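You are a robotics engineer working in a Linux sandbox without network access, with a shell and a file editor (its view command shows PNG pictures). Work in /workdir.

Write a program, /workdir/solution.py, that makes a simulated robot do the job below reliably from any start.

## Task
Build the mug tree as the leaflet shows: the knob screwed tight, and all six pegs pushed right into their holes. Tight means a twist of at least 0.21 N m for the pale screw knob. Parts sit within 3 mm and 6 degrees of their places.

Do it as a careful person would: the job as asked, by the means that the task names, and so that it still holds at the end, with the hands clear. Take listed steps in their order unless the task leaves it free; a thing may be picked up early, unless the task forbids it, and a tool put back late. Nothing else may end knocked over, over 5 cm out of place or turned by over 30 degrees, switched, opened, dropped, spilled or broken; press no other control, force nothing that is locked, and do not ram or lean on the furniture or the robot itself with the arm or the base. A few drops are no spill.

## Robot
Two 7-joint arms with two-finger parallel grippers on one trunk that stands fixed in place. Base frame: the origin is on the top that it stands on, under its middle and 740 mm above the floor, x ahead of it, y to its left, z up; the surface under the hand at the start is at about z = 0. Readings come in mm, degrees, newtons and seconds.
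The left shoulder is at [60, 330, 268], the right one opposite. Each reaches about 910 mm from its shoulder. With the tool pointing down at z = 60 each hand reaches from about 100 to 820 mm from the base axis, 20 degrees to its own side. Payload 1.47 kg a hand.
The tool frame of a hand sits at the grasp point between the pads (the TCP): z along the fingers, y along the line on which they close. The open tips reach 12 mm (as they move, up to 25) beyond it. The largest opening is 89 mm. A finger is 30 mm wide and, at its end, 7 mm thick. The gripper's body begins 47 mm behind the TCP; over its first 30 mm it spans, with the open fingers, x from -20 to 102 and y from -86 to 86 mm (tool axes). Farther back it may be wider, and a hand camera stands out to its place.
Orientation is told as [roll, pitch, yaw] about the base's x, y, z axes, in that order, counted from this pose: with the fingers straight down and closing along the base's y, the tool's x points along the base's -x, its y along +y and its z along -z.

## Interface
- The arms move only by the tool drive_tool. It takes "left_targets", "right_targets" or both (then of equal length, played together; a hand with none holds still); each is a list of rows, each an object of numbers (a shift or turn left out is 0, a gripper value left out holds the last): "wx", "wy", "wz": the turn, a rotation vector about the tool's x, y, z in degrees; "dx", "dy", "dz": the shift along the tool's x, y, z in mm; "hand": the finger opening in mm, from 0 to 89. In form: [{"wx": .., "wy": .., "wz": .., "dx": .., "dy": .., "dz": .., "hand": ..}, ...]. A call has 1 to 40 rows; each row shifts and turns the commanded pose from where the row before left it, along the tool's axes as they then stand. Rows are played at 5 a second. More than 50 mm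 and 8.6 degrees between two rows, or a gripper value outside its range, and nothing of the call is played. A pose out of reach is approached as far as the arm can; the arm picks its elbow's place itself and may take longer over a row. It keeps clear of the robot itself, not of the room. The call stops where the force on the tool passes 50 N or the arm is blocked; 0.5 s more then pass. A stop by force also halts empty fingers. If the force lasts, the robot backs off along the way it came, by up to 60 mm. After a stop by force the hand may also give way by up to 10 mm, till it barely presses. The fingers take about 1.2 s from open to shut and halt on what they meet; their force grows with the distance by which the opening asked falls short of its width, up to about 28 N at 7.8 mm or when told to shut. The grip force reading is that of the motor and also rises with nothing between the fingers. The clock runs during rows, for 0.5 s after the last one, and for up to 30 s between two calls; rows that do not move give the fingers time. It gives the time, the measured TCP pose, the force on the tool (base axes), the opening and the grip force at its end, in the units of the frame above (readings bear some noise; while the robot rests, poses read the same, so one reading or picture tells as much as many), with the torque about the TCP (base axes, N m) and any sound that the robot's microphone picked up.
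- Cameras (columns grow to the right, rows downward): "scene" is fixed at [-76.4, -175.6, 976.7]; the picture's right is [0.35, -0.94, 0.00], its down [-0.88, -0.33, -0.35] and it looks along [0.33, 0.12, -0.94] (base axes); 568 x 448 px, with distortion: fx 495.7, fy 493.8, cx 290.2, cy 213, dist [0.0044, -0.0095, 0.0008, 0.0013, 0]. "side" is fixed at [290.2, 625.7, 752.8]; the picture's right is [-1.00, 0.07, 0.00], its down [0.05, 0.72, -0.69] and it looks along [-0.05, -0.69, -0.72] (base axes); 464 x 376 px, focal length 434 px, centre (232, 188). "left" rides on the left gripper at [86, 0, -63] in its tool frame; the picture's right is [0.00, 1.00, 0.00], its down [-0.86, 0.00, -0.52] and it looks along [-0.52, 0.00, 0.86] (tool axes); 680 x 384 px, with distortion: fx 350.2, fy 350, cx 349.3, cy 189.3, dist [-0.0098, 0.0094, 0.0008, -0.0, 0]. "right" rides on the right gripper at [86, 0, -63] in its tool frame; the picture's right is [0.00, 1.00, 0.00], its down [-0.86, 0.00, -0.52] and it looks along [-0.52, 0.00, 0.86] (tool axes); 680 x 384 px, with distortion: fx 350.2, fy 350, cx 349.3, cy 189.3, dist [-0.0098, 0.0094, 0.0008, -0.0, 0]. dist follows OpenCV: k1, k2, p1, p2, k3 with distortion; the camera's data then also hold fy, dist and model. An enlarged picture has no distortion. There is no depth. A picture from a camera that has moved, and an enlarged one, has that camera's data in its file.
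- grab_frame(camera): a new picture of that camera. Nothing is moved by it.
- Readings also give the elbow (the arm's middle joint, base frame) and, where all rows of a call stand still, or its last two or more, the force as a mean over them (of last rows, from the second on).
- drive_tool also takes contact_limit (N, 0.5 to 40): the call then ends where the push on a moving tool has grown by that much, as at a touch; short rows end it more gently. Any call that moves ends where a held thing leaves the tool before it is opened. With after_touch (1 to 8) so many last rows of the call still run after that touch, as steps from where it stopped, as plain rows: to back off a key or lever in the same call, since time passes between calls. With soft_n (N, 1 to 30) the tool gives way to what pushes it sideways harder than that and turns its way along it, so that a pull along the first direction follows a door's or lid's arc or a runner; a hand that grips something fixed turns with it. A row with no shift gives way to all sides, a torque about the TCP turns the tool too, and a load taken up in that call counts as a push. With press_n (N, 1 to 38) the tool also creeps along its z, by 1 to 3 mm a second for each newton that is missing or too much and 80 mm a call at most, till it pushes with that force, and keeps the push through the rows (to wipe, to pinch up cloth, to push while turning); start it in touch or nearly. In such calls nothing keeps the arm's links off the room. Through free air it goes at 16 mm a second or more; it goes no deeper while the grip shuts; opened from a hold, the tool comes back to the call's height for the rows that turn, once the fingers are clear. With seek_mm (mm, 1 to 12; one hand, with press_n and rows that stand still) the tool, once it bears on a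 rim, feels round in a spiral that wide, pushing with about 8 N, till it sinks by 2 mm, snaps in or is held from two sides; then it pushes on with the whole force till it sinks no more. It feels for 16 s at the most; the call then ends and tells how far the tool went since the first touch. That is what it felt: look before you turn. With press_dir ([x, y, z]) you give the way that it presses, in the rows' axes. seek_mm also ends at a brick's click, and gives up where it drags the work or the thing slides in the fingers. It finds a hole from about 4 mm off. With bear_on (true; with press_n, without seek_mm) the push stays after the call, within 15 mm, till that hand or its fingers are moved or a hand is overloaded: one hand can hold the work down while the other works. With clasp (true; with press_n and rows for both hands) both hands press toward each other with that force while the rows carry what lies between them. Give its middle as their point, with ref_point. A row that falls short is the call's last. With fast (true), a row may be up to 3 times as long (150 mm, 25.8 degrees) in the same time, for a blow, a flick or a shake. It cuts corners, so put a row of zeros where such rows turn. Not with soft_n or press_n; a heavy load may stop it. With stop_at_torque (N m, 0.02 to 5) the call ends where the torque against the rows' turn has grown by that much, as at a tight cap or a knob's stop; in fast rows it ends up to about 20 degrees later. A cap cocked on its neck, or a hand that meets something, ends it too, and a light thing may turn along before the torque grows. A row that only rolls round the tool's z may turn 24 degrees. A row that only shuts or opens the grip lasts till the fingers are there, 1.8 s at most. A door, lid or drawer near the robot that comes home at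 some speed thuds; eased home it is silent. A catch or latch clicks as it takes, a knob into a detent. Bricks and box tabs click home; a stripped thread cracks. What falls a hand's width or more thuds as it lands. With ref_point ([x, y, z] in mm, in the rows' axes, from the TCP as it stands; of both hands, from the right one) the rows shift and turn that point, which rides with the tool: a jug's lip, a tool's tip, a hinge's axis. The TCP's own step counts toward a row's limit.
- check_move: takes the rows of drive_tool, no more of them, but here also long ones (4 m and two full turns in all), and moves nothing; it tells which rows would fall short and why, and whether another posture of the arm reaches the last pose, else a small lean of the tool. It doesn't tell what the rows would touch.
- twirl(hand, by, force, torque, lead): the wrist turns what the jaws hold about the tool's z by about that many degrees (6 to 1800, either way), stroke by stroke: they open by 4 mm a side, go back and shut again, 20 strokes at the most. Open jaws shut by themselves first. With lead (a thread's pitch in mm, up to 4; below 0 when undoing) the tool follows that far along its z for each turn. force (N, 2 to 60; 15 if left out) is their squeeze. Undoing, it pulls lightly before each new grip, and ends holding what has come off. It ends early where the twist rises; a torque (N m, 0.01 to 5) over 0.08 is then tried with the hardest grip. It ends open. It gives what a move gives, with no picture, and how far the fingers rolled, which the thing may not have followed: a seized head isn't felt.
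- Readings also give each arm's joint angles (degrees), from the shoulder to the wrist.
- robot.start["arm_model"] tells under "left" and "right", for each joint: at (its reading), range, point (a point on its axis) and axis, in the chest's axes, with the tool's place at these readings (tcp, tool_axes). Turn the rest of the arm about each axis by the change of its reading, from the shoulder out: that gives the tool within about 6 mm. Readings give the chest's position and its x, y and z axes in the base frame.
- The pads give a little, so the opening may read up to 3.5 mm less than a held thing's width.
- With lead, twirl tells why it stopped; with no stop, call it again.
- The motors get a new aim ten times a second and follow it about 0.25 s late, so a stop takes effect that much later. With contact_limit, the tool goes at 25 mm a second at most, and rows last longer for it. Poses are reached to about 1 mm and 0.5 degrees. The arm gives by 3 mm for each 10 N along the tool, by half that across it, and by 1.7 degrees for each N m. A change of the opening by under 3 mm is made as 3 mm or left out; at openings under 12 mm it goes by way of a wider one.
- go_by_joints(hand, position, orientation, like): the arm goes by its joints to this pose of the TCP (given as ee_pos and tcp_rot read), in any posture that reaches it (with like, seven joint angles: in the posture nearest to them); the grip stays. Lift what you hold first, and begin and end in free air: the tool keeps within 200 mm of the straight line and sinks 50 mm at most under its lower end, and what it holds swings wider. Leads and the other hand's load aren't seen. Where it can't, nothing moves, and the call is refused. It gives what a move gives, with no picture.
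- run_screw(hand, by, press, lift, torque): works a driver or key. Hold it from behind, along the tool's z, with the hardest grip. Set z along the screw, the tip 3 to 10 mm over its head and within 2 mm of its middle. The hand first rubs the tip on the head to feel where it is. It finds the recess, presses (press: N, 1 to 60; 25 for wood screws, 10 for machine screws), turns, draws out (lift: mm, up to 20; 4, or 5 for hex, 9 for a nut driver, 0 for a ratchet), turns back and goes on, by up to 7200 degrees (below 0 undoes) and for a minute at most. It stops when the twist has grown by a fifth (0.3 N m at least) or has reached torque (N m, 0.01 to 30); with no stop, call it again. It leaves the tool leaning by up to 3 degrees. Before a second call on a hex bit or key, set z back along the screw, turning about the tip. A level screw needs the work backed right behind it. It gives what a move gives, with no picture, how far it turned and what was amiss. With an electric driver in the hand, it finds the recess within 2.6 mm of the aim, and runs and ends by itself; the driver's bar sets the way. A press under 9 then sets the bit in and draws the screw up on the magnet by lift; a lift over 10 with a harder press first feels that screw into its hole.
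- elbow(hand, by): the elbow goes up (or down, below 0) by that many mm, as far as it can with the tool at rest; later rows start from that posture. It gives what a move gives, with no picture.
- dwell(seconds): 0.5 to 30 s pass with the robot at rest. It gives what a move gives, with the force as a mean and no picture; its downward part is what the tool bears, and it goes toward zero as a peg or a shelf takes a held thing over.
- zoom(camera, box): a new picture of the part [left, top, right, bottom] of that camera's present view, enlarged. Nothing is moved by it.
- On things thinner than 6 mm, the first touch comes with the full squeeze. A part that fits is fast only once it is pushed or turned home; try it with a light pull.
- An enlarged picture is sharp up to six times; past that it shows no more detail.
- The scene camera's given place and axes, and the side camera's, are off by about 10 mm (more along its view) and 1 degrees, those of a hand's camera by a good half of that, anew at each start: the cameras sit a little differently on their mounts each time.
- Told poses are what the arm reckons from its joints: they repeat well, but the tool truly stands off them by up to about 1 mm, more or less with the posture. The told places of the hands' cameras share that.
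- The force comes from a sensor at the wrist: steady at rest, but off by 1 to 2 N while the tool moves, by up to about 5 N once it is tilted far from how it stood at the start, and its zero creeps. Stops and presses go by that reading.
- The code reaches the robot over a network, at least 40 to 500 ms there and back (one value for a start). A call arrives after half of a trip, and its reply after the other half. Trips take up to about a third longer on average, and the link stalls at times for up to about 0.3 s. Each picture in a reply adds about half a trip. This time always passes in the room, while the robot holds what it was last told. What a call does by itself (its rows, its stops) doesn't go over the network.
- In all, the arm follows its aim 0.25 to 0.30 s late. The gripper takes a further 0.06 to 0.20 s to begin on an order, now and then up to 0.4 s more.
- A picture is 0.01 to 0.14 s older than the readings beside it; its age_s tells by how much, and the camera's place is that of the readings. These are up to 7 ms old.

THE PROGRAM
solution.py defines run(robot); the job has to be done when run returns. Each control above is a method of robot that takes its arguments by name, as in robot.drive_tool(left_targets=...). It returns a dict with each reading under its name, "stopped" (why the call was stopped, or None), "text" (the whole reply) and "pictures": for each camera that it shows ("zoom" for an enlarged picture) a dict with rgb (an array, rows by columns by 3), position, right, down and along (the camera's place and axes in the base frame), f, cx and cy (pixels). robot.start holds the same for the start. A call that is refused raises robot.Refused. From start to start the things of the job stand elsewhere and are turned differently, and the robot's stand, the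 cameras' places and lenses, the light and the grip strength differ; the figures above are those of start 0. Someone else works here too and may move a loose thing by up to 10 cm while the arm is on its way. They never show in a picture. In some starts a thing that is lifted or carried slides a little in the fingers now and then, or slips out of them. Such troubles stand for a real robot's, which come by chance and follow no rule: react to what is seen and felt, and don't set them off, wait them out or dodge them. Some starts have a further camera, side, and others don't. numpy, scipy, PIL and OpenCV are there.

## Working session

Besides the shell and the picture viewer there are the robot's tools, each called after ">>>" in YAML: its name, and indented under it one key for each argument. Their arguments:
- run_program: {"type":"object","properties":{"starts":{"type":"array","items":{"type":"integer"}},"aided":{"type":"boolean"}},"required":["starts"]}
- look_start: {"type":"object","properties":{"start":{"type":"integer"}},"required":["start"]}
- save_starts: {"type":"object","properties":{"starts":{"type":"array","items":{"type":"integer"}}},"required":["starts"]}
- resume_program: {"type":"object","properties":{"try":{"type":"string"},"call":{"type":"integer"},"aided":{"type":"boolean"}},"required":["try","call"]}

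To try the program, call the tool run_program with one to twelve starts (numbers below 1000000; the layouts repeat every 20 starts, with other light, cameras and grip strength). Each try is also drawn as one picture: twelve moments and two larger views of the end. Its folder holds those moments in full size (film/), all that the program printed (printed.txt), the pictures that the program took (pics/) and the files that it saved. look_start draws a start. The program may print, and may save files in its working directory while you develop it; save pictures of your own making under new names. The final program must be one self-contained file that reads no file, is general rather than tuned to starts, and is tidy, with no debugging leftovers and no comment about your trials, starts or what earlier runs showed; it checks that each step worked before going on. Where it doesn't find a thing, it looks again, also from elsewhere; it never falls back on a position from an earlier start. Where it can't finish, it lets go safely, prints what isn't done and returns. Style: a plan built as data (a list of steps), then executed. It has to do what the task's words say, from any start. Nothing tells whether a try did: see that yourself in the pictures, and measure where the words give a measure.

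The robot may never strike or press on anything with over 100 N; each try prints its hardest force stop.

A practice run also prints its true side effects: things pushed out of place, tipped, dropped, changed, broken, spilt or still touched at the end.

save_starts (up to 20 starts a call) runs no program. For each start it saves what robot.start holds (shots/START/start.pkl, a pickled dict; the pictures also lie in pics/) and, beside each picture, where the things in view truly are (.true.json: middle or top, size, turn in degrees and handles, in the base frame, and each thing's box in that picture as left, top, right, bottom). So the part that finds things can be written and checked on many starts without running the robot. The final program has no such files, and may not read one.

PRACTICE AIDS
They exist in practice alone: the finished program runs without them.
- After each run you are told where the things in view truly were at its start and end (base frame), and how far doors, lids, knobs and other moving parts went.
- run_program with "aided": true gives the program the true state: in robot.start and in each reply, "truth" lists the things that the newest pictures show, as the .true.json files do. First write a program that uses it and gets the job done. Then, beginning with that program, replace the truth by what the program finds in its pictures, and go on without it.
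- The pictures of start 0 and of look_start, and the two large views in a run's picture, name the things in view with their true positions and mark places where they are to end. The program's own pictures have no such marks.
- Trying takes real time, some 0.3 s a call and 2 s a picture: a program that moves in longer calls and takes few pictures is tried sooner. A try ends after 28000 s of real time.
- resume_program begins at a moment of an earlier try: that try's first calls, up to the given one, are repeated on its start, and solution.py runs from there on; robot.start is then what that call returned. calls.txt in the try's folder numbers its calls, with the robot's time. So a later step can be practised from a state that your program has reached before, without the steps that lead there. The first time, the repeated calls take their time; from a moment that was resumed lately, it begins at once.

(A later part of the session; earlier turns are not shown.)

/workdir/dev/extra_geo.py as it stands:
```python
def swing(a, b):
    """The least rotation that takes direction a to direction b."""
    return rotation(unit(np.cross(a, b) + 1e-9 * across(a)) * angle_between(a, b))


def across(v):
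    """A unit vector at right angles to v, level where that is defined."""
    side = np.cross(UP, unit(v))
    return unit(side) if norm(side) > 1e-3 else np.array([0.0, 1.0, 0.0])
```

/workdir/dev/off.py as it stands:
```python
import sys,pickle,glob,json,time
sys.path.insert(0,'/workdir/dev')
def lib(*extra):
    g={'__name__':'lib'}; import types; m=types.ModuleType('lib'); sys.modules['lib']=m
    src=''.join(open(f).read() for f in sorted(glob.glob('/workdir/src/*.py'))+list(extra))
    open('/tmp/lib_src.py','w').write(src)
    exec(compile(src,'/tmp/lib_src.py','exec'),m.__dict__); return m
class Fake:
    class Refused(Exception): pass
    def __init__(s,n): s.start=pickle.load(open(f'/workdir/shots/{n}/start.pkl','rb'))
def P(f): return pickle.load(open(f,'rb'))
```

```bash
cd /workdir; cat src/60_tree.py src/70_plan.py
```

```text
# ---------------------------------------------------------------- building

SEATS = {"lower hub": 98.0, "spacer": 148.0, "upper hub": 200.0, "collar": 250.0, "knob": 270.0}
THREAD_START, PITCH = 279.5, 1.25
TIGHT, AMPLY_TIGHT = 0.27, 0.38  # N m
PEG_DEPTH = 22.0
SCOOP = [(-7, -3), (-3, -2.8), (-1, 0), (0.5, 1.5), (6, 1), (14, 0)]  # depth and rise of a peg's end on its way in
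HOLD_FORCE, FOOT_FORCE = 12.0, 20.0
TURN_STROKE, TURN_FOLLOWED = 60.0, 0.88  # the pads creep on the knob, so the tree follows only this share of a stroke
NUDGES = 1.5 * np.array([(0, 0), (1, 0), (-1, 0), (0, 1), (0, -1)])


def peg_frame(hub_frame, angle, depth, roll=0.0):
    """A peg whose end is this deep in a hub's hole; with no roll, its x points down."""
    mouth = hub_frame @ upright(0, angle) @ pose(hole(0.0)[0], rotation([0, 90 - HOLE_RISE, 0]))
    return mouth @ upright(-UP * depth, roll)


class Builder(Hands):
    """The steps of the leaflet. Each may be called again after trouble, and then goes on from where things are."""

    def __init__(self, robot):
        super().__init__(robot)
        self.filled = []
        self.swapped = False

    def hand_for(self, place):
        """The arm nearer to a place, or the other one if the two have had to change roles."""
        return sorted(self.rig.arms, key=lambda arm: norm(arm.linkage.shoulder - place))[self.swapped]

    def bearing_to(self, arm):
        return bearing(arm.linkage.shoulder - self.bench.foot.place)

    # ---- parts on the rod

    def threadings(self, load, seat, yaws, sixths=0):
        """Ways to look at the rod from two sides, to slide a load down it, to screw it by sixths and to withdraw."""
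        manoeuvres = []
        for yaw in yaws:
            above, *seated = (upright(self.bench.foot.place + UP * z, yaw - turn) @ inverse(load.frame)
                              for z, turn in [(ROD.height + SAG, 0)] + [(seat, 60 * k) for k in range(sixths + 1)])
            manoeuvres.append([above @ pose([0, 40, 0]), above @ pose([0, -40, 0]), above, *seated, withdrawn(seated[-1])])
        return Choices(manoeuvres, self.bench.tree)

    def thread(self, arm, seat, choices):
        """Brings the arm's load over the rod and lowers it to its seat. Returns the part as it should then sit."""
        yaw = self.sight_rod(arm, choices)
        sideways = arm.aim[:3, 1]

        def over_tip(offset):
            return upright(self.bench.foot.place + UP * ROD.height + offset, yaw) @ inverse(arm.load.frame)

        arm.steer(over_tip(UP * 22))
        arm.steer(over_tip(UP * 11), contact_limit=8)
        for nudge in NUDGES @ [np.cross(sideways, UP), sideways]:
            arm.steer(over_tip(UP * 4 + nudge), contact_limit=8)
            if self.sink(arm, max(seat, ROD.height - 6), 3) < 3:
                break
            arm.move(shifted(arm.aim, UP * 8))
            self.measure_load(arm)
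        else:
            arm.move(shifted(arm.aim, UP * 20))
            raise Trouble(f"the {arm.load.shape.name} misses the rod")
        part = Thing(arm.load.shape, upright(self.bench.foot.place + UP * seat, arm.carried.yaw))
        for tilt in (0, 0, 2, -4, 6, -8):
            if arm.load is None or arm.carried.place[2] < seat + 12:
                return part
            if tilt:
                arm.move(turned(rotation(sideways * tilt), arm.carried.place + UP * 8) @ arm.aim)
            with contextlib.suppress(Lost, Misheld):  # what slips out now lands on its seat
                if self.sink(arm, seat, 10) >= 12:
                    self.measure_load(arm)
        arm.move(shifted(arm.aim, UP * (ROD.height + SAG - arm.carried.place[2])), 10)
        raise Trouble(f"the {part.shape.name} binds on the rod")

    def sight_rod(self, arm, choices):
        """Takes the load to the rod and sees both of them from two sides. Returns the yaw that the load is to have."""
        bench = self.bench
        _, aside, above, *_ = choices.manoeuvres[self.go(arm, choices)]
        yaw = arm.load.moved(above).yaw
        views = [self.measure_load(arm)]
        sag = ROD.height + SAG - arm.carried.place[2]
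        for goal in (arm.aim, aside):
            arm.move(shifted(goal, UP * sag))
        views.append(self.measure_load(arm))
        if arm.load.shape is HUB and bench.hubs:
            arm.load = measure_holes(views[1].in_tool_frame(), arm.load, 15) or arm.load
        bench.measure_tree(views, [bench.rod, *bench.stack[-1:]], 9)
        return yaw

    @staticmethod
    def sink(arm, height, step):
        """Lowers the load a little past this height, or till it meets something. Returns how far short it is."""
        arm.move(shifted(arm.aim, UP * (height - 4 - arm.carried.place[2])), step, contact_limit=8)
        return arm.carried.place[2] - height

    def stack(self, shape, seat):
        """Slides a part down the rod; a second hub with its holes between those of the first."""
        bench = self.bench
        second_hub = shape is HUB and bench.hubs
        yaws = bench.hubs[0].yaw + np.array([60, 180, 300]) if second_hub else np.arange(0, 360, 20)
        arm = self.fetch(shape, self.free_arms, lambda _, load: self.threadings(load, seat, yaws))
        part = self.thread(arm, seat, self.threadings(arm.load, seat, yaws))
        arm.release(GRIPS[shape].opening)
        arm.move(withdrawn(arm.aim), 25)
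        view = self.cameras[arm].look(part.middle, 130)
        found = fit([view], [part], (2, 2, 2, 0, 0, 0), None, bench.tree, 3, holes=False)
        if found.agreement < 0.4 or presence(view, part) < 0.25:
            raise Lost(f"the {shape.name} is not on its seat")
        bench.stack.append(part)
        if shape is HUB:
            part.frame = upright(part.place, (bench.measure_hub(view, part, 2, 60) or part).yaw)
        if second_hub:
            self.stagger_hubs(arm)

    def stagger_hubs(self, arm):
        """Turns the upper hub till its holes lie midway between those of the lower one."""
        bench, grip = self.bench, GRIPS[HUB]
        for _ in range(3):
            for hub in bench.hubs:
                seen = bench.measure_hub(self.cameras[arm].look(hub.middle, 85), hub, 3, 60) or hub
                hub.frame = upright(hub.place, seen.yaw)
            lower, upper = bench.hubs
            error = wrap(upper.yaw - lower.yaw - 60, 120)
            if abs(error) < 1.2:
                return
            grasp = grip.at(upper, bearing(arm.aim[:3, 2]))
            arm.steer(backed(grasp, 15))
            arm.steer(grasp, contact_limit=5)
            arm.set_fingers(0)
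            turn = turned(rotation(-UP * error), upper.place)
            lifted = shifted(arm.aim, UP * 2.5)
            swing_round = [turned(rotation(-UP * part), upper.place) @ lifted for part in np.linspace(0, error, 9)]
            arm.follow(np.array([lifted, *swing_round, turn @ lifted, turn @ shifted(arm.aim, UP * 0.5)]))
            upper.frame = turn @ upper.frame
            arm.release(grip.opening)
            arm.move(withdrawn(arm.aim), 25)

    # ---- the knob

    def start_knob(self):
        """Sets the knob on the rod's end and gives it the first turn."""
        def choices(_, load):
            return self.threadings(load, THREAD_START, np.arange(0, 360, 20), 4)

        arm = self.fetch(KNOB, self.free_arms, choices)
        self.thread(arm, THREAD_START, choices(arm, arm.load))
        place, start = arm.carried.place, arm.aim
        angles = np.arange(0, arm.roll_room(1), ROW_TURN)
        arm.follow(np.array([shifted(turned(rotation(-UP * a), place) @ start, -UP * (2 + PITCH * a / 360))
                             for a in angles]), pushing=True)
        arm.move(shifted(arm.aim, UP * 5), 2, pushing=True)
        pull = -arm.rest()[2]
        arm.move(shifted(arm.aim, -UP * 3), 2, pushing=True)
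        pull += arm.rest()[2]
        if pull < 2:
            arm.move(shifted(arm.aim, UP * 25), 10)
            raise Trouble("the knob has not caught its thread")
        height = THREAD_START - PITCH * angles[-1] / 360
        self.bench.stack.append(Thing(KNOB, upright(self.bench.foot.place + UP * height)))
        arm.release(GRIPS[KNOB].opening)
        arm.duty = "screwing"

    def arm_on(self, duty):
        return next((arm for arm in self.rig.arms if arm.duty == duty), None)

    def over_knob(self, arm):
        """Sees where the knob is, and returns the grasp of it that keeps the hand's turn."""
        knob = self.bench.stack[-1]
        self.bench.measure_tree([self.cameras[arm].look(knob.middle, 120)], self.bench.stack[-3:], 8)
        return GRIPS[KNOB].at(knob, bearing(-arm.aim[:3, 0]))

    def reach_for_knob(self, arm, duty):
        """Brings the open fingers round the knob, with the camera on the side away from the other arm."""
        knob, yaws = self.bench.stack[-1], np.arange(0, 360, 15)
        grasps = [GRIPS[KNOB].at(knob, yaw) for yaw in yaws]
        manoeuvres = [[backed(grasp, 65), grasp, grasp @ upright(0, -TURN_STROKE), grasp] for grasp in grasps]
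        costs = 0.25 * np.maximum(np.abs(wrap(yaws - self.bearing_to(self.rig.other(arm)))) - 50, 0)
        self.go(arm, Choices(manoeuvres, [self.bench.rod, *self.bench.stack[-2:]], costs), GRIPS[KNOB].opening)
        grasp = self.over_knob(arm)
        arm.steer(backed(grasp, 42))
        if arm.steer(grasp, contact_limit=5) and not arm.is_at(grasp):
            arm.move(backed(arm.aim, 65))
            raise Lost("something is in the way to the knob")
        arm.duty = duty

    def press_foot(self, arm):
        """Holds the foot down with both fingertips on its disc."""
        foot = self.bench.foot
        presses = [pose_with([15 * np.sign(lean), 0, fingertip_reach(60)],
                             foot.place + heading(side) * 58 + UP * 19, attitude(side + 180 * (lean > 0), lean))
                   for lean in (35, 43, -56, -68) for side in range(0, 360, 15)]
        manoeuvres = [[backed(shifted(press, UP * 12), 70), shifted(press, UP * 12), press] for press in presses]
        _, above, press = manoeuvres[self.go(arm, Choices(manoeuvres, [foot]), 60)]
        arm.steer(above, contact_limit=5)
        touched = arm.steer(shifted(press, -UP * 6), 4, contact_limit=4)
        arm.duty = "pressing"
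        if not touched or not arm.is_at(press, 7, 4):
            self.stand_off(arm)
            raise Lost("the foot is not under the fingers")
        arm.bear_down(FOOT_FORCE)

    def stand_off(self, arm):
        """Ends the arm's duty at the tree and takes it off."""
        if arm.duty == "pressing":
            arm.move(shifted(arm.aim, UP * 18), 10)
        elif arm.duty in ("screwing", "holding"):
            arm.set_fingers(GRIPS[KNOB].opening)
        else:
            return
        arm.duty = None
        arm.move(backed(arm.aim, 70))

    def tighten_knob(self):
        """Runs the knob down stroke by stroke while the other hand holds the foot, and twists it tight."""
        knob, arm = self.bench.stack[-1], self.arm_on("screwing")
        if arm is None:
            arm = self.hand_for(knob.place)
            self.reach_for_knob(arm, "screwing")
        arm.steer(self.over_knob(arm))
        self.press_foot(self.rig.other(arm))
        for _ in range(12):
            arm.roll(-arm.roll_room(-1), 44)
            before, room = arm.aim[2, 3], arm.roll_room(1)
            stopped = arm.roll(room, 0, lead=PITCH, stop_at_torque=0.12)
            height = max(knob.place[2] + arm.aim[2, 3] - before, SEATS["knob"])
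            knob.frame = upright(self.bench.foot.place + UP * height)
            if stopped and "torque" in stopped and self.twist(arm) >= TIGHT:
                knob.frame = upright(self.bench.foot.place + UP * SEATS["knob"])
                self.stand_off(arm)
                self.stand_off(self.rig.other(arm))
                self.swapped = False
                return
        raise Trouble("the knob does not get tight")

    @staticmethod
    def twist(arm):
        """Takes a new grip and turns by little steps till the twist is ample or the pads slip. Returns the twist."""
        arm.roll(-min(90, arm.roll_room(-1)), 44)
        zero, most = arm.twist, 0.0
        for _ in range(9):
            arm.roll(6, 0, 2.5, pushing=True)
            most = max(most, arm.twist - zero)
            if most > AMPLY_TIGHT:
                break
        return most

    # ---- pegs

    def insertions(self, load, hub_frames, angles, costs):
        """Ways to bring a peg into any of these holes; best with the fingers over and under it."""
        load = load.facing_camera()
        end_in_sight = load.axis[2] < -0.6 and load.axis[0] < 0.25
        rolls = np.array([90, -90, 70, -70, 110, -110, 45, -45, 0] if end_in_sight else [])
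        manoeuvres = [[peg_frame(frame, angle, depth, roll) @ inverse(load.frame) for depth in (-52, PEG_DEPTH, -55)]
                      for frame, angle in zip(hub_frames, angles) for roll in rolls]
        return Choices(manoeuvres, self.bench.stack[:-1], np.add.outer(costs, np.abs(np.abs(rolls) - 90) / 10).ravel())

    def present_hole(self, arm, hub, load):
        """Has the other hand turn the tree till a free hole of this hub is in the arm's reach, and hold it."""
        bench, holder = self.bench, self.rig.other(arm)
        fresh = holder.duty != "holding"
        if fresh:
            self.reach_for_knob(holder, "holding")
        options = [(angle, turn) for angle in HOLE_BEARINGS if (hub, angle) not in self.filled
                   for turn in range(0, 300, 20) if abs(wrap(hub.yaw + angle - turn - self.bearing_to(arm))) < 80]
        angles, turns = np.array(options).T
        frames = [hub.frame @ upright(0, -turn) for turn in turns]
        choices = self.insertions(load, frames, angles, 2 * (turns > 0) + turns / 30)
        routes = Planner(arm, bench, GRIPS[PEG].width, load).routes(choices, away=bench.pegs)
        if not routes:
            raise NoWay("no hole can be reached")
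        angle, turn = options[routes[0].choice * len(options) // len(choices.manoeuvres)]
        if turn or fresh:
            self.turn_tree(holder, turn)
        return angle

    def turn_tree(self, arm, angle):
        """Turns the tree on the table by its knob, the way that tightens it, and then holds it down."""
        bench, other = self.bench, self.rig.other(arm)
        if Obstacles([(*bench.foot.place[:2], 112, 110, 450)]).gap(other.balls()).min() < 5:
            self.park(other)
        arm.set_fingers(GRIPS[KNOB].opening)
        arm.steer(self.over_knob(arm))
        strokes = int(np.ceil(angle / TURN_FOLLOWED / TURN_STROKE))
        for _ in range(strokes):
            arm.roll(-angle / TURN_FOLLOWED / strokes, 46)
            arm.roll(angle / TURN_FOLLOWED / strokes, 0, 8)
        bench.move_tree(turned(rotation(-UP * angle), bench.foot.place))
        if strokes and bench.pegs:
            bench.measure_turn(self.cameras[arm].look())
        if abs(arm.set_fingers(0) - GRIPS[KNOB].width) > 4:
            raise Lost("the knob is not in the fingers")
        arm.bear_down(HOLD_FORCE)

    def take_peg(self, hub):
        """Gets a peg into one hand and a free hole of this hub into its reach. Returns the arm and the hole."""
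        arm = self.carrier(PEG)
        if arm:
            return arm, self.present_hole(arm, hub, arm.load)
        pegs = [thing for thing in self.bench.loose if thing.shape is PEG]
        if not pegs:
            raise Lost("no peg is to be seen")
        arm = self.hand_for(np.mean([peg.place for peg in pegs], 0))
        self.stand_off(arm)
        if arm.crooked:
            self.park(arm)
        lean = 0 if any(peg.upright for peg in pegs) else -42
        model = Thing(PEG, standing(PEG) if lean == 0 else lying(PEG, 0))
        angle = self.present_hole(arm, hub, model.moved(inverse(GRIPS[PEG].at(model, 0, lean))))
        return self.fetch(PEG, [arm], lambda _, load: self.insertions(load, [hub.frame], [angle], [0])), angle

    def sight_hole(self, arm, hub, angle, shift, turn):
        """Sees the hub past the peg in the fingers, and returns its frame. The tree is taken to go with it."""
        view = self.cameras[arm].look(apply(hub.frame, heading(angle) * 15 + UP * 25), 80)
        seen = self.bench.measure_hub(view, hub, shift, turn, [arm.carried])
        if seen is None:
            raise Lost("the hole is not to be seen")
        level = np.array([1, 1, 0])
        self.bench.move_tree(upright(seen.place * level, seen.yaw) @ inverse(upright(hub.place * level, hub.yaw)))
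        return seen.frame

    @staticmethod
    def push_in(arm, mouth, roll):
        """Scoops the peg's end into the hole that has this frame and pushes it home. Returns whether it got there."""
        def depth():
            return (mouth[:3, 3] - arm.carried.place) @ axis

        axis = mouth[:3, 2]
        path = np.array([mouth @ upright([-rise, 0, -deep], roll) @ inverse(arm.load.frame) for deep, rise in SCOOP])
        arm.steer(path[0], 10)
        free = arm.force
        arm.follow(resample(arm.aim, arm.aim @ inverse(arm.pose) @ path, 1.5), contact_limit=7, pushing=True)
        for beyond in (3.5, 6.5) if depth() > 9 else ():
            stopped = arm.move(shifted(arm.aim, -axis * (PEG_DEPTH + beyond - depth())), 3, contact_limit=13, pushing=True)
            if (stopped or (arm.force - free) @ axis > 3) and -3 < depth() - PEG_DEPTH < 5:
                return True
        arm.move(shifted(arm.aim, axis * (30 + depth())), 8)
        return False

    def fit_peg(self, level):
        """Takes a peg and pushes it right into a free hole of the lower (0) or the upper (1) hub."""
        hub = self.bench.hubs[level]
        arm, angle = self.take_peg(hub)
        arm.load = arm.load.facing_camera()
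        choices = self.insertions(arm.load, [hub.frame], [angle], [0])
        start = choices.manoeuvres[self.go(arm, choices)][0] @ arm.load.frame
        roll = bearing((inverse(peg_frame(hub.frame, angle, 0)) @ start)[:3, 0])
        for nudge in NUDGES:
            self.measure_load(arm, 100)
            lined_up = peg_frame(self.sight_hole(arm, hub, angle, 8, 60), angle, -22, roll) @ inverse(arm.load.frame)
            if not arm.is_at(lined_up, 60, 15):
                raise Misjudged("the peg and its hole are far out of line")
            arm.steer(lined_up, 10)
            self.measure_load(arm, 50)
            seen = self.sight_hole(arm, hub, angle, 2, 4)
            if self.push_in(arm, peg_frame(seen, angle, 0) @ pose([*nudge, 0]), roll):
                break
        else:
            raise Trouble("the peg does not go into its hole")
        arm.release(GRIPS[PEG].opening)
        arm.move(backed(arm.aim, 75), 20)
        peg = Thing(PEG, peg_frame(seen, angle, PEG_DEPTH))
        proud = self.bench.measure_seated_peg(self.cameras[arm].look(apply(peg.frame, UP * 50), 110), peg)
        if proud is None:
            raise Lost("the peg is not in its hole")
        self.bench.pegs.append(peg)
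        self.filled.append((hub, angle))
        if proud > 3:
            self.press_head(arm, peg, proud)

    @staticmethod
    def press_head(arm, peg, proud):
        """Presses on the head of a peg that stands proud, with the shut fingertips."""
        start = arm.aim
        home = pose_with(UP * fingertip_reach(0), apply(peg.frame, UP * PEG.height), start[:3, :3])
        arm.move(shifted(home, peg.axis * (proud + 15)))
        arm.set_fingers(0)
        arm.steer(shifted(home, -peg.axis * 6), 3, contact_limit=15)
        arm.move(shifted(home, peg.axis * 25), 10)

    # ---- trouble and the end

    def recover(self, troubles):
        """Gets ready to try a step again after these troubles."""
        trouble = troubles[-1]
        again = sum(type(other) is type(trouble) for other in troubles) > 1
        if isinstance(trouble, Misjudged):
            return
        for arm in self.rig.arms:
            self.stand_off(arm)
        if isinstance(trouble, NoWay):
            self.swapped ^= len(self.bench.stack) == 5
        if isinstance(trouble, Lost):
            self.survey()
        elif again or isinstance(trouble, Misheld):
            self.empty_hands()

    def empty_hands(self):
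        for arm in self.rig.arms:
            if arm.load:
                self.set_down(arm, self.stands(arm.carried))

    def withdraw(self):
        """Lets go of the tree, sets down what is still held, and takes both hands away."""
        for arm in self.rig.arms:
            self.stand_off(arm)
        self.empty_hands()
        for arm in self.rig.arms:
            self.park(arm)


# ---------------------------------------------------------------- the plan

TRIES = 12
PLAN = [
    ("find the parts", Builder.survey, [(KNOB,)]),
    ("lower hub onto the rod", Builder.stack, [HUB, SEATS["lower hub"]]),
    ("long spacer onto the rod", Builder.stack, [SPACER, SEATS["spacer"]]),
    ("upper hub onto the rod, its holes between the lower ones", Builder.stack, [HUB, SEATS["upper hub"]]),
    ("short collar onto the rod", Builder.stack, [COLLAR, SEATS["collar"]]),
    ("knob onto its thread", Builder.start_knob, []),
    ("knob tight", Builder.tighten_knob, []),
    *[(f"lower peg {number}", Builder.fit_peg, [0]) for number in (1, 2, 3)],
    *[(f"upper peg {number}", Builder.fit_peg, [1]) for number in (1, 2, 3)],
    ("hands clear", Builder.withdraw, []),
]


def carry_out(builder, name, action, arguments):
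    """Does one step, trying again after trouble. Returns whether it is done."""
    troubles = []
    while len(troubles) < TRIES:
        try:
            if troubles:
                builder.recover(troubles)
            action(builder, *arguments)
            return True
        except Trouble as trouble:
            troubles.append(trouble)
            print(f"{name}: {trouble}")
    return False


def run(robot):
    builder = Builder(robot)
    for number, step in enumerate(PLAN):
        if not carry_out(builder, *step):
            carry_out(builder, *PLAN[-1])
            print("Not done:", "; ".join(name for name, _, _ in PLAN[number:-1]) or step[0])
            return
    print("The mug tree is built.")
```

```bash
cd /workdir; cat dev/sab.py; cat dev/spy.py; cat dev/fall.sh; cat dev/build.sh; cat dev/why.py; wc -l dev/fake.py
```

```text
# ======== dev saboteur: drops parts on purpose to practise the recovery
_drops = {'hub': [0], 'spacer': [0], 'collar': [0], 'knob': [0], 'peg': [0, 3]}; _seen = {}
_fetch = Hands.fetch
def sab_fetch(self, shape, arms, onward):
    had = self.carrier(shape); arm = _fetch(self, shape, arms, onward)
    k = len(self.bench.pegs) if shape is PEG else len(self.bench.hubs) if shape is HUB else 0
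    if not had and k in _drops[shape.name]:
        _drops[shape.name].remove(k); T = arm.aim
        tilt = 60 if shape is not PEG or k == 0 else 20
        goals = [shifted(T @ pose(0, rotation([0, s * tilt, 0])), d) for s in (-1, 1) for d in
                 ([0, 0, 0],) * (shape is not PEG) + (unit((self.bench.foot.place - T[:3, 3]) * [1, 1, 0]) * 80, [-90, 0, 0], [90, 0, 0])]
        LOG('SABOTAGE', shape.name, self.travel(arm, Choices([[g, g] for g in goals])))
        arm.drive([{'hand': float(GRIPS[shape].opening)}] * 4); arm.drive([{'hand': 0.0}]); LOG('SABOTAGE failed')
    return arm
Hands.fetch = sab_fetch


# ======== dev spy
import sys as _sys, pickle as _pickle, time as _time, traceback as _tb
np.set_printoptions(suppress=True, linewidth=250, precision=1, sign=' ')
_log = open('log.txt', 'w'); _S = dict(pic=0, clock=0, rig=None, truth=[], meta={}, fits=[], t0=_time.time(), b=None)
def LOG(*a): print(f"{_S['clock']:6.1f}", *a, file=_log, flush=True)
def _who(n=3):
    skip = ('drive', 'follow', 'call', 'spy_call', 'carry_out', 'spy_carry', 'run', '_who', 'spy_fit', 'spy_look', '<lambda>', '<listcomp>', '<module>', 'spy_can', 'take_any')
    return '>'.join([f.name for f in _tb.extract_stack() if f.filename.endswith(('solution.py', 'lib_src.py')) and f.name not in skip][-n:])
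def _true(T): return [(t['name'].split()[-1], *map(int, t['centre']), int(t['yaw']), t['tilt']) for t in T if 'leaf' not in t['name']]
_call = Rig.call
def spy_call(self, control, **k):
    r = _call(self, control, **k); _S['clock'] = r.get('clock', _S['clock']); _S['rig'] = self; _S['last'] = r
    if control in ('grab_frame', 'zoom'):
        _S['pic'] += 1; _S['truth'] = r.get('truth') or []
        tree = [t for t in _true(_S['truth']) if t[3] > 90 or t[0] == 'foot']
        LOG(f"PIC {_S['pic']} {k['camera']} {_who()}", str(tree).replace(' ', '') if tree else '')
    else:
        for a in self.arms:
            if a.side + '_targets' in k or k.get('hand') == a.side or control == 'dwell':
                o = {x: (y if isinstance(y, (bool, str)) else np.round(y, 2).tolist()) for x, y in k.items() if 'targets' not in x and x != 'hand'}
                extra = [l[:150] for l in r['text'].split('\n') if l and not l.startswith(('left_', 'right_', 'chest', 'clock', 'left joints', 'right joints', 'stopped'))]
                LOG(f"{a.side[0]} {_who()} n{len(k.get(a.side + '_targets', []))} {o or ''} p{a.pose[:3, 3]} F{a.force} tw{a.twist:.2f} o{a.opening} J{a.joints.round().astype(int)}", 'STOP ' + r['stopped'][:90] if r['stopped'] else '', extra or '')
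    return r
Rig.call = spy_call
_can = Arm.can_follow
def spy_can(self, path):
    ok = _can(self, path)
    if not ok:
        rows = rows_for(self.aim, resample(self.aim, path, 100, 20)[:ROWS_A_CALL])
        LOG('REFUSED', self.side, _who(), path[-1][:3, 3], path[-1][:3, 2], len(rows), self.rig.robot.check_move(**{f"{self.side}_targets": rows})["text"][:500].replace('\n', ' | '))
    return ok
Arm.can_follow = spy_can
_look = Camera.look
def spy_look(self, *a, **k):
    v = _look(self, *a, **k); v.n = _S['pic']; p = dict(list(_S['last']['pictures'].values())[0]); p['rgb'] = cv2.imencode('.png', p['rgb'])[1]
    _pickle.dump(dict(pic=p, side=self.arm.side, frame=v.frame, table=v.table, tool=v.tool, opening=v.opening, in_way=v.in_way, truth=_S['truth']), open(f'v{v.n:03d}.pkl', 'wb'))
    return v
Camera.look = spy_look
_fit = fit
def _th(ts): return [(t.shape.name if t.shape is not DISC else 'disc', t.frame.copy()) for t in ts]
def spy_fit(views, things, spread, about=None, hiding=(), reach=4.0, **marks):
    f = _fit(views, things, spread, about, hiding, reach, **marks); who = _who()
    if 'find_parts' not in who and 'rated' not in who and 'swivelled' not in who and 'attempt' not in who:
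        c = things[0].middle
        LOG(f"   fit#{len(_S['fits'])} {who} v{[getattr(v, 'n', 0) for v in views]} {[t.shape.name for t in things]} d{apply(f.motion, c) - c} r{rotation_vector(f.motion[:3, :3])} -> {apply(f.motion, things[0].place)} yaw{things[0].moved(f.motion).yaw:.1f} ag{f.agreement:.2f} n{f.count}")
        _S['fits'].append(dict(views=[(getattr(v, 'n', 0), v.frame, v.tool, v.table, v.in_way) for v in views], things=_th(things), spread=spread, about=about, hiding=_th(hiding), reach=reach, marks=marks, motion=f.motion))
    return f
fit = spy_fit
_held = measure_held
def measure_held(view, load):
    r, a = _held(view, load); LOG(f"   held v{getattr(view, 'n', 0)} {load.shape.name} {load.middle} -> {r.middle} turn{angle_between(r.axis, load.axis):.1f} ag{a:.2f}"); _S['fits'].append(dict(views=[(getattr(view, 'n', 0), view.frame, view.tool, view.table, view.in_way)], things=_th([load]), hiding=[], marks=dict(holes=False), motion=r.frame @ inverse(load.frame))); LOG(f"   fit#{len(_S['fits']) - 1} measure_held"); return r, a
_mount = camera_mount
def camera_mount(views):
    M, a = _mount(views); d = inverse(pose(CAMERA_PLACE, CAMERA_AXES)) @ M; LOG('MOUNT', d[:3, 3], rotation_vector(d[:3, :3]), round(a, 2)); return M, a
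_stock = Bench.take_stock
def spy_stock(self, *a):
    _stock(self, *a); LOG('STOCK foot', self.foot.place[:2], [(t.shape.name, *t.middle.round().astype(int).tolist(), round(t.yaw if t.upright else bearing(t.axis))) for t in self.loose + self.bystanders], 'leaflet', None if self.leaflet is None else (self.leaflet[:2, 3], bearing(self.leaflet[:3, 0])), 'wall', self.wall)
Bench.take_stock = spy_stock
_carry = carry_out; _marks = []
def spy_carry(b, name, *a):
    LOG('=====', name); _S['b'] = b
    try: return _carry(b, name, *a)
    finally:
        _marks.append(round(_S['clock'])); _pickle.dump(_S['fits'], open('fits.pkl', 'wb'))
carry_out = spy_carry
_init = Trouble.__init__
def _tinit(self, *a): LOG('!!!!!', type(self).__name__, *a); _init(self, *a)
Trouble.__init__ = _tinit
_run = run
def run(robot):
    _pickle.dump(dict(robot.start), open('start.pkl', 'wb'))
    try: _run(robot)
    finally: print(_marks, 'real %.0f cpu %.0f' % (_time.time() - _S['t0'], _time.process_time()))
#!/bin/bash
# run the fake on many layouts, 2 at a time
cd /workdir; rm -f /tmp/fa_*.txt; echo "$@" | tr ' ' '\n' | xargs -P2 -I{} sh -c 'timeout 280 python3 dev/fake.py {} > /tmp/fa_{}.txt 2>&1'; for n in "$@"; do uniq -c /tmp/fa_$n.txt | sed 's/^ *1 //; s/Not done: \([^;]*\);.*/NOT DONE from \1/' | grep -v "is built" | cut -c1-200; done
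#!/bin/bash
# build.sh [extra files]: concatenates src (+ extras) into solution.py
cd /workdir; cat src/*.py "$@" > solution.py; python3 -m py_compile solution.py
# why(planner, choices): explains failing routes
import numpy as np
def why(L,P,choices,away=()):
    from lib import line,shifted,UP,arc,lengths,CRUISE_HEIGHTS,NEEDED_GAP
    mover=P.arm
    obstacles,near=(P.bench.obstacles(mover,[*away,*m]) for m in ((),choices.close_to))
    for c,poses in enumerate(choices.manoeuvres):
        work=np.concatenate([poses[0][None]]+[line(a,b,6) for a,b in zip(poses,poses[1:])]); out=[]
        for h in CRUISE_HEIGHTS:
            over=[shifted(T,UP*max(0,h-T[2,3])) for T in (P.start,poses[0])]
            for lw in (0,1):
                sw=arc(over[0],over[1],P.linkage.shoulder,lw,22)
                if lengths(over[0],sw)[1].sum()>325: continue
                way=np.concatenate([line(P.start,over[0],6),sw,line(over[1],poses[0],7)]); n=len(way)
                po,sh=P.linkage.follow(P.joints,np.concatenate([way,work])[None]); sl=P.linkage.slack(po)
                if sh.max()>2.5 or sl.min()<2:
                    k=int(np.argmax((sh[0]>2.5)|(sl[0]<2))); j=np.minimum(po[0,k]-P.linkage.low,P.linkage.high-po[0,k]).argmin(); out.append(f'J{j+1}@{k}'); continue
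                jerk=np.abs(np.diff(po,axis=1)).max()
                g=P.gaps(P.loaded,way[None],po[:,:n],obstacles)[0]; w=P.gaps(P.bare,work[None],po[:,n:],near)[0]
                out.append(f'[j{jerk:.0f} way{g.min():.0f}@{g.argmin()} end{g[-1]:.0f} work{w.min():.0f}]')
        print(c,poses[0][:3,3].round(),' '.join(out))
209 dev/fake.py
```

```bash
cd /workdir; cat dev/fake.py; grep -n "STOCK\|SAB\|TROUBLE" /tmp/spy11/log.txt | cut -c1-900 | head; grep -n "STOCK\|SAB\|TROUBLE" /tmp/spy2/log.txt | cut -c1-700 | tail -8
```

```text
# crude offline stand-in: python3 dev/fake.py N [N...]   (env DROP=shape:count, MOVE=shape, V=1)
import sys,os; sys.stdout.reconfigure(line_buffering=True); sys.path.insert(0,'/workdir/dev')
os.environ['OMP_NUM_THREADS']=os.environ['OPENBLAS_NUM_THREADS']='1'
from off import *
if os.environ.get('SPY'): os.makedirs('/tmp/spy%s'%sys.argv[1],exist_ok=True); os.chdir('/tmp/spy%s'%sys.argv[1])
L=lib(*['/workdir/dev/spy.py',*os.environ.get('X','').split()]*bool(os.environ.get('SPY'))); from lib import *
cv2.setNumThreads(1); exec(open('/workdir/dev/extra_geo.py').read())
np.set_printoptions(suppress=True,linewidth=200,precision=1)
COL={'pale':(205,178,118),'red':(135,70,48),'dark':(62,50,42),'steel':(200,205,210),'brown':(110,82,48)}
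TABLE=(142,126,104)
TM=Turned('mallet','brown',[(33,0),(37,12),(35,70),(28,88),(13,100),(13,220),(17,230),(10,240)])
EXTRA={4:(645,-390),13:(180,-449),14:(109,-520)}
class Sim:
    class Refused(Exception): pass
    def __init__(s,n):
        s.rng=np.random.default_rng(n); n%=20
        s.start=P(f'/workdir/shots/{n}/start.pkl'); T={}
        for f in glob.glob(f'/workdir/shots/{n}/pics/*.true.json'):
            for t in json.load(open(f))['things']: T[tuple(t['centre'])]=t
        s.things=[]; s.leaflet=upright([495,590,0],2); s.block=None
        for t in T.values():
            c=np.array([*t['centre'][:2],0.]); nm=t['name']
            if 'leaflet' in nm: s.leaflet=upright(c,t['yaw']+90)@pose([-96.5,0,0])
            elif 'block' in nm: pass
            elif 'foot' in nm: s.foot=Thing(FOOT,upright(c)); s.rod=Thing(ROD,upright(c))
            elif 'mallet' in nm: s.things.append(Thing(TM,upright(c)))
            else:
                sh={'hub':HUB,'spacer':SPACER,'collar':COLLAR,'knob':KNOB,'peg':PEG}[nm.split()[-1]]
                s.things.append(Thing(sh,shifted(lying(sh,t['yaw']+180),c) if t['tilt'] else upright(c+UP*8*(sh is PEG),t['yaw'])))
        if n in EXTRA: s.things.append(Thing(TM,upright([*EXTRA[n],0])))
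        s.sockets=[t.place.copy() for t in s.things if t.shape is PEG]
        s.wall=Bench(Rig(s)).wall; s.tree=[s.foot,s.rod]; s.clock=0; s.calls=0; s.pics=0; s.low=(99,''); s.screwed=0; s.j3=0
        s.arm={}
        for side in ('left','right'):
            lk=Linkage(s.start,side); j=np.array(s.start[side+'_joint angles']); T=lk.forward(j[None])[0][0]
            s.arm[side]=dict(lk=lk,j=j,T=T,o=88.8,held=None,fixed=None,F=np.zeros(3),tq=0.)
        s.start.update(s.reply()|{'pictures':s.start['pictures']})
        s.slide=os.environ.get('SLIDE') and os.environ['SLIDE'].split(':'); s.drop=os.environ.get('DROP'); s.mv=os.environ.get('MOVE'); s.carry=0
    def reply(s,stopped=None,text=''):
        r=dict(stopped=stopped,text=text,clock=s.clock,pictures={}); s.calls+=1
        for k,a in s.arm.items():
            r|={k+'_ee_pos':a['T'][:3,3].round(1),k+'_tcp_rot':Rotation.from_matrix(a['T'][:3,:3]@FINGERS_DOWN).as_euler('xyz',degrees=True).round(1),k+'_contact_force':a['F'],k+'_ft_torque':[0,0,a['tq']],k+'_opening':a['o'],k+'_joint angles':a['j'],k+'_gripper_force':0}
        return r
    def dwell(s,seconds): s.clock+=seconds; return s.reply()
    def go_by_joints(s,hand,position,orientation,like):
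        a=s.arm[hand]; j,sh=a['lk'].follow(np.array(like),a['T'][None,None]); s.clock+=2
        if sh.max()>2: print('   by joints refused',a['j'],like); raise s.Refused()
        dev=norm(a['lk'].forward(np.linspace(a['j'],j[0,0],20))[0][:,:3,3]-a['T'][:3,3]).max()
        if dev>200: print('   by joints strays',dev,a['j'],j[0,0]); raise s.Refused()
        a['j']=j[0,0]; return s.reply()
    def poses(s,a,rows):
        T=a['T']; out=[]
        for r in rows: T=T@pose([r.get(k,0) for k in('dx','dy','dz')],rotation([r.get(k,0) for k in('wx','wy','wz')])); out.append(T)
        return np.array(out)
    def check_move(s,**k):
        (key,rows),=k.items(); a=s.arm[key.split('_')[0]]; _,short=a['lk'].follow(a['j'],resample(a['T'],s.poses(a,rows),30,6)[None])
        return dict(text='would fall short' if short.max()>8 else 'ok')
    def blocked(s,a,T):
        if a['held']:
            t=a['held'][0]; F=T@a['held'][1]; p=F[:3,3]
            if t.shape is PEG:
                return any(norm(p-m)<30 and (m-p)@ax>22 for m,ax in s.holes())
            if norm((p-s.foot.place)[:2])<20 and p[2]>90:
                if norm((p-s.foot.place)[:2])>2.5: return p[2]<281
                return p[2]<(279.5 if t.shape is KNOB else max([98]+[u.place[2]+u.shape.height for u in s.tree[2:]]))
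            return apply(F,t.shape.rings().reshape(-1,3))[:,2].min()<0
        tip=apply(T,[0,0,fingertip_reach(a['o'])]); c=min((apply(T,[x,0,fingertip_reach(a["o"])]) for x in (-15,15)),key=lambda p:p[2])
        if a['o']>55 and norm((c-s.foot.place)[:2])<70 and c[2]<19: return True
        for u in s.tree:
            q=apply(inverse(u.frame),tip)
            if u.shape is PEG and a['o']<5 and norm(q[:2])<6 and q[2]<95: return True
    def holes(s): return [(apply(h.frame,hole(g)[0]),h.frame[:3,:3]@hole(g)[1]) for h in s.tree if h.shape is HUB for g in HOLE_BEARINGS]
    def fingers(s,a,o):
        if o>a['o']+1:
            if a['held']:
                t=a['held'][0]; p=t.place; a['held']=None
                if t.shape is PEG and any(norm(p-m)<30 for m,_ in s.holes()):
                    for m,ax in s.holes():
                        if norm(p-m)<30: s.err.append(norm(np.cross(p-m,ax))); s.rolls.append(round(float(np.degrees(np.arcsin(min(1,abs(a['T'][2,1])/.766)))))); t.frame=pose(m-22*ax,swing(UP,ax)); s.tree.append(t); s.things.remove(t)
                elif p[2]>90 and norm((p-s.foot.place)[:2])<20:
                    if t.upside_down: print('   UPSIDE DOWN ON ROD',t.shape.name)
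                    if t.shape is not KNOB: t.frame=upright(s.foot.place+UP*max([98]+[u.place[2]+u.shape.height for u in s.tree[2:]]),t.yaw)
                    s.tree.append(t); s.things.remove(t)
                elif t.upside_down: t.frame=upright(p*[1,1,0],t.yaw)@turned(rotation([180,0,0]),t.shape.middle)
                elif t.upright and (t.shape is not PEG or p[2]<20): t.frame=upright(p*[1,1,0],t.yaw)
                else: t.frame=shifted(lying(t.shape,bearing(t.axis)),t.middle*[1,1,0])@upright(0,s.rng.uniform(0,360))
            a['fixed']=None; a['o']=min(o,88.8); a['tq']=0
        elif o<a['o']-1 and not a['held'] and not a['fixed']:
            a['o']=o
            for t in s.things+s.tree:
                if t.shape in GRIPS and o<10:
                    g=GRIPS[t.shape]; q=apply(inverse(a['T'])@t.frame,UP*g.height)
                    if abs(q[0])<15 and abs(q[1])<12 and -10<q[2]<fingertip_reach(g.width):
                        a['o']=g.width
                        if t in s.tree: a['fixed']=t
                        else: a['held']=(t,pose([0,-q[1],0])@inverse(a['T'])@t.frame); s.carry=0
    err=[]
    def drive_tool(s,contact_limit=None,stop_at_torque=None,press_n=None,press_dir=None,bear_on=None,seek_mm=None,**k):
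        (key,rows),=k.items(); side=key.split('_')[0]; a=s.arm[side]; stop=None
        assert 1<=len(rows)<=40
        for r in rows:
            sh,tu=norm(np.array([r.get(k,0) for k in('dx','dy','dz')])),np.array([r.get(k,0) for k in('wx','wy','wz')])
            assert sh<=50 and (norm(tu)<=8.6 or (norm(tu[:2])<1e-3 and abs(tu[2])<=24)),r
        for r,T in zip(rows,s.poses(a,rows)):
            if 'hand' in r: s.clock+=abs(max(r['hand'],a['o']*bool(a['held'] or a['fixed']))-a['o'])/75; s.fingers(a,r['hand'])
            d=norm(T[:3,3]-a['T'][:3,3]); s.clock+=max(.2,d/25 if contact_limit else 0)
            if contact_limit:
                for q in line(a['T'],T,int(d*3)+1):
                    if s.blocked(a,q): T=q; stop='the force on the tool changed by as much as was asked'; break
            turn=-bearing((T@inverse(a['T']))[:3,0]); f=a['fixed']
            if f and f.shape is KNOB:
                if s.screwed<2500 or s.pressed(side):
                    s.screwed+=turn; f.frame=upright(s.foot.place+UP*max(270,279-s.screwed/360*1.25)); a['tq']=np.clip((s.screwed-2500)/60,0,.29)
                    if stop_at_torque and a['tq']>stop_at_torque: stop='the torque grew'
                else:
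                    for u in s.tree: u.frame=turned(rotation(-UP*turn*.9),s.foot.place.copy())@u.frame
            elif f: f.frame=turned(rotation(-UP*turn),s.foot.place.copy())@f.frame
            j,short=a['lk'].follow(a['j'],T[None,None]); a['j']=j[0,0]; a['T']=T; s.j3=max(s.j3,abs(a['j'][2]))
            if short.max()>4: print('   SHORT',side,a['j'],short); a['T']=a['lk'].forward(a['j'][None])[0][0]
            if a['held']:
                t=a['held'][0]; t.frame=T@a['held'][1]; s.carry+=d
                if s.drop and t.shape.name==s.drop and s.carry>150:
                    s.drop=None; a['held']=None; a['o']=0; stop='left the tool'; y=s.rng.uniform(0,360); t.frame=shifted(upright(0,y)@turned(rotation([180,0,0]),t.shape.middle) if os.environ.get('FLIP') else lying(t.shape,y)@upright(0,y*7),s.spot(t)); print('   DROPPED to',t.middle)
                elif s.slide and t.shape.name==s.slide[0] and s.carry>float(s.slide[2]):
                    a['held']=(t,a['held'][1]@pose(-UP*float(s.slide[1]))); t.frame=T@a['held'][1]; s.slide=None; print('   SLID at',t.place)
            s.room(side,a)
            if s.mv:
                for t in s.things:
                    if t.shape.name==s.mv and norm(t.middle-T[:3,3])<170:
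                        s.mv=None; d=s.spot(t)-t.middle*[1,1,0]; print('   MOVED by',d)
                        for u in s.things:
                            if u is t or (t.shape is PEG and u.shape is PEG): u.frame=shifted(u.frame,d)
                        if t.shape is PEG: s.sockets=[p+d for p in s.sockets]
                        break
            if stop: break
        a['F']=np.zeros(3)
        if a['held'] and a['held'][0].shape is KNOB: a['F'][2]=np.clip((279-a['held'][0].place[2])*2.5,-6,6)
        if a['held'] and a['held'][0].shape is PEG and any(norm(a['held'][0].place-m)<30 for m,_ in s.holes()): pass
        s.clock+=.8; return s.reply(stop)
    def spot(s,t):
        while True:
            p=t.middle*[1,1,0]+heading(s.rng.uniform(0,360))*s.rng.uniform(40,float(os.environ.get('FAR',100)))
            if s.obst([u for u in s.things if u is t or t.shape is u.shape is PEG and t.upright and t.place[2]<9],t.shape is not PEG or t.place[2]>9).gap(np.r_[p+UP*70,0][None]*[1,1,0,0]+[0,0,22,0])[0]>(45 if t.shape is not PEG else 52) and -40<p[0]<680 and abs(p[1])<560 and norm(p[:2]-[60,330])>110 and norm(p[:2]-[60,-330])>110: return p
    def pressed(s,side):
        o=s.arm['left' if side=='right' else 'right']; return o['o']>55 and norm(o['T'][:3,3]-s.foot.place)<100
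    def obst(s,skip=(),block=True):
        o=Obstacles(TRUNK+[(*p[:2],30,0,28) for p in s.sockets if block],[],s.leaflet,s.wall)
        for t in s.things+s.tree:
            if t not in skip:
                if t.upright: o.cylinders+=t.cylinders()
                else: o.balls+=list(t.balls())
        return o
    def balls(s,a):
        h=hand_balls(a['o']); return np.r_[np.c_[apply(a['T'],h[:,:3]),h[:,3]],a['lk'].balls(a['j'][None])[0]]
    def room(s,side,a):
        tip=apply(a['T'],[0,0,15]); skip=[t for t in s.things+s.tree if norm(t.middle-tip)<(62 if t.shape is not FOOT else 90)]+[b['held'][0] for b in s.arm.values() if b['held']]
        o=s.obst(skip); o.balls=o.balls+list(s.balls(s.arm['left' if side=='right' else 'right'])); g=o.gap(s.balls(a)[:-3])
        if g.min()<s.low[0]: 
            q=s.balls(a)[g.argmin()][None]; parts=dict(cyl=Obstacles(o.cylinders),balls=Obstacles(balls=o.balls),leaf=Obstacles(leaflet=o.leaflet,wall=(UP*0,999)),wall=Obstacles(wall=o.wall),table=Obstacles())
            s.low=(round(float(g.min()),1),f'{side} ball{g.argmin()} {q[0,:3].round()} {min(parts,key=lambda k:parts[k].gap(q)[0]-(k=="table")*.1)} t={s.clock:.0f}')
    def render(s,side,box):
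        a=s.arm[side]; lens=s.start['pictures'][side]; H,W=lens['rgb'].shape[:2]; z=W/(box[2]-box[0]) if box else 1; o=box[:2] if box else (0,0)
        pic=dict(rgb=np.zeros((H,W,3),np.uint8),f=lens['f']*z,cx=(lens['cx']-o[0])*z,cy=(lens['cy']-o[1])*z); v=View(pic,a['T']@pose(CAMERA_PLACE,CAMERA_AXES))
        im=np.empty((H,W,3),np.uint8); im[:]=TABLE; items=[]
        def poly(p,c,hull=True):
            if (v.depth(p)>3).all():
                q=np.clip(v.project(p),-9000,9000).astype(np.float32); cv2.fillConvexPoly(im2,np.round((cv2.convexHull(q)*2+.5)*8).astype(np.int32),c,shift=3)
        im2=cv2.resize(im,None,fx=2,fy=2)
        for p in s.sockets: poly(np.array(list(itertools.product((-26,26),(-26,26),(0,28))))+p*[1,1,0],(135,115,88))
        poly(apply(s.leaflet,LEAFLET_FACE),(205,212,215))
        for t in s.things+s.tree:
            sh=t.shape; prof=sh.profile
            if sh is ROD: prof=np.array([(4,max([98]+[u.place[2]+u.shape.height for u in s.tree[2:] if u.shape is not PEG])),*prof[1:]])
            if sh is ROD and prof[0,1]>279: continue
            lo=20 if sh is PEG and (t.upright and t.place[2]<9) else 24 if sh is PEG and t in s.tree else -1
            if lo>0: prof=np.r_[[[5,lo]],prof[1:]]
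            rings=apply(t.frame,Turned('','',prof).rings(48)); items.append((norm(t.middle-v.eye)-(60 if sh is ROD or (sh is PEG and t.place[2]>100 and (v.eye-s.foot.place)@(t.axis*[1,1,0])>0) else 0)+200*(sh is FOOT),t,rings))
        for _,t,rings in sorted(items,key=lambda i:-i[0]):
            for r0,r1 in zip(rings,rings[1:]): poly(np.r_[r0,r1],COL[t.shape.colour] if t not in s.tree or t.shape is PEG else tuple(int(c*(1-.12*(s.tree.index(t)%2))) for c in COL[t.shape.colour]))
            for g in HOLE_BEARINGS if t.shape is HUB else ():
                if unit(apply(inverse(t.frame),v.eye)-hole(g)[0])@heading(g)>.1: poly(apply(t.frame,hole_rim(g,heading(np.arange(0,360,15.)))),(90,70,40))
            e=apply(inverse(t.frame),v.eye)
            if t.shape.bore and (e[2]>t.shape.height or e[2]<0): poly(apply(t.frame,heading(np.arange(0,360,15.))*4.6+UP*t.shape.height*(e[2]>0)),(50,40,30))
        for b in finger_blocks(a['o'])[:4]: poly(apply(a['T'],b),(35,35,36))
        pic['rgb']=np.clip(cv2.resize(im2,(W,H),interpolation=cv2.INTER_AREA)+s.noise,0,255).astype(np.uint8); s.pics+=1
        if os.environ.get('V'): cv2.imwrite(f'/tmp/fk/{s.pics:03d}.png',pic['rgb'][...,::-1])
        return pic
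    noise=np.random.default_rng(0).normal(0,1.5,(384,680,3)).astype(np.float32)
    def grab_frame(s,camera): return s.reply()|{'pictures':{camera:s.render(camera,None)}}
    def zoom(s,camera,box): return s.reply()|{'pictures':{'zoom':s.render(camera,box)}}
L.camera_mount=lambda views:(pose(CAMERA_PLACE,CAMERA_AXES),1.0)
if os.environ.get('WHY'):
    from why import why
    _go=L.Hands.go
    def go(h,arm,choices,opening=None):
        try: return _go(h,arm,choices,opening)
        except L.Trouble as t:
            if 'no way' in str(t):
                print(t,arm.aim[:3,3],arm.joints,'other',h.rig.other(arm).aim[:3,3],h.rig.other(arm).duty,h.rig.other(arm).joints); why(L,L.Planner(arm,h.bench,opening,arm.load),choices); sys.exit()
            raise
    L.Hands.go=go
if __name__=='__main__':
    os.makedirs('/tmp/fk',exist_ok=True); co=L.carry_out
    for n in map(int,sys.argv[1:]):
        s=Sim(n); s.noise=np.resize(Sim.noise,s.start['pictures']['left']['rgb'].shape); s.err=[]; s.rolls=[]; t0=time.time(); marks=[]; L.find_wall=lambda v:s.wall
        def spy(b,name,*a):
            r=co(b,name,*a); marks.append(round(s.clock)); s.b=b; return r
        L.carry_out=spy; print('== layout',n,{k.name:sum(t.shape is k for t in s.things) for k in KIT if sum(t.shape is k for t in s.things)!=KIT[k]} or '')
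        L.run(s); print('  ',marks,'calls',s.calls,'pics',s.pics,'gap',s.low,'j3',round(s.j3),'err',np.round(max(s.err+[0]),1),'rolls',s.rolls,'cpu %.0f'%(time.time()-t0),flush=True)
18:  29.5 STOCK foot [ 193.8   75.8] [('peg', 230, -272, 56, 0), ('peg', 277, -188, 56, 0), ('peg', 253, -230, 56, 0), ('peg', 211, -207, 56, 0), ('peg', 235, -165, 56, 0), ('peg', 188, -249, 56, 0), ('hub', 262, 265, 25, -18), ('knob', 259, -96, 24, 0), ('hub', 288, 379, 25, -56), ('spacer', 420, -75, 26, 0), ('collar', -28, 241, 10, 0), ('mallet', 542, -492, 122, 0)] leaflet (array([ 400.,  235.]), np.float64(2.0)) wall (array([ 1.,  0.,  0.]), np.float64(765.0))
33:  47.4 SABOTAGE hub 7
53:  72.8 STOCK foot [ 193.8   75.8] [('peg', 230, -272, 56, 0), ('peg', 277, -188, 56, 0), ('peg', 253, -230, 56, 0), ('peg', 211, -207, 56, 0), ('peg', 235, -165, 56, 0), ('peg', 188, -249, 56, 0), ('knob', 259, -96, 24, 0), ('hub', 288, 379, 25, -54), ('hub', 360, 256, 29, -45), ('collar', -28, 241, 10, 0), ('spacer', 420, -75, 26, 0), ('mallet', 542, -492, 122, 0)] leaflet (array([ 400.,  235.]), np.float64(2.0)) wall (array([ 1.,  0.,  0.]), np.float64(765.0))
103: 134.9 SABOTAGE spacer 4
125: 164.4 STOCK foot [ 193.6   75.8] [('peg', 230, -272, 56, 0), ('peg', 277, -188, 56, 0), ('peg', 253, -230, 56, 0), ('peg', 211, -207, 56, 0), ('peg', 235, -165, 56, 0), ('peg', 188, -249, 56, 0), ('knob', 259, -96, 24, 0), ('spacer', 433, -79, 18, 165), ('collar', -28, 241, 10, 0), ('hub', 360, 256, 29, -46), ('mallet', 542, -492, 122, 0)] leaflet (array([ 400.,  235.]), np.float64(2.0)) wall (array([ 1.,  0.,  0.]), np.float64(765.0))
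288: 357.1 SABOTAGE collar 6
309: 387.0 STOCK foot [ 176.    29.1] [('peg', 390, -267, 56, 0), ('peg', 380, -220, 56, 0), ('peg', 343, -277, 56, 0), ('peg', 371, -173, 56, 0), ('peg', 333, -230, 56, 0), ('peg', 324, -182, 56, 0), ('knob', 454, -6, 24, 0), ('collar', 328, 78, 18, -45), ('mallet', 646, -492, 122, 0)] leaflet (array([ 445.,  315.]), np.float64(15.999999999999996)) wall (array([ 1., -0.,  0.]), np.float64(875.0))
377: 468.6 SABOTAGE knob 5
398: 499.7 STOCK foot [ 176.    28.8] [('peg', 390, -267, 56, 0), ('peg', 380, -220, 56, 0), ('peg', 343, -277, 56, 0), ('peg', 371, -173, 56, 0), ('peg', 333, -230, 56, 0), ('peg', 324, -182, 56, 0), ('knob', 383, 9, 16, -150), ('mallet', 646, -492, 122, 0)] leaflet (array([ 445.,  315.]), np.float64(15.999999999999996)) wall (array([ 1., -0.,  0.]), np.float64(875.0))
515: 709.4 SABOTAGE peg 0
538: 743.3 STOCK foot [ 176.2   28.7] [('peg', 371, -173, 56, 0), ('peg', 333, -230, 56, 0), ('peg', 343, -277, 56, 0), ('peg', 324, -182, 56, 0), ('peg', 380, -220, 56, 0), ('peg', 357, -210, 8, 150), ('mallet', 646, -492, 122, 0)] leaflet (array([ 445.,  315.]), np.float64(15.999999999999996)) wall (array([ 1., -0.,  0.]), np.float64(875.0))
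714: 919.6 SABOTAGE peg 2
737: 952.9 STOCK foot [ 176.2   29. ] [('peg', 414, -188, 8, 90), ('peg', 357, -210, 8, 150), ('peg', 333, -230, 56, 0), ('mallet', 646, -492, 122, 0)] leaflet (array([ 445.,  315.]), np.float64(15.999999999999996)) wall (array([ 1., -0.,  0.]), np.float64(875.0))
```

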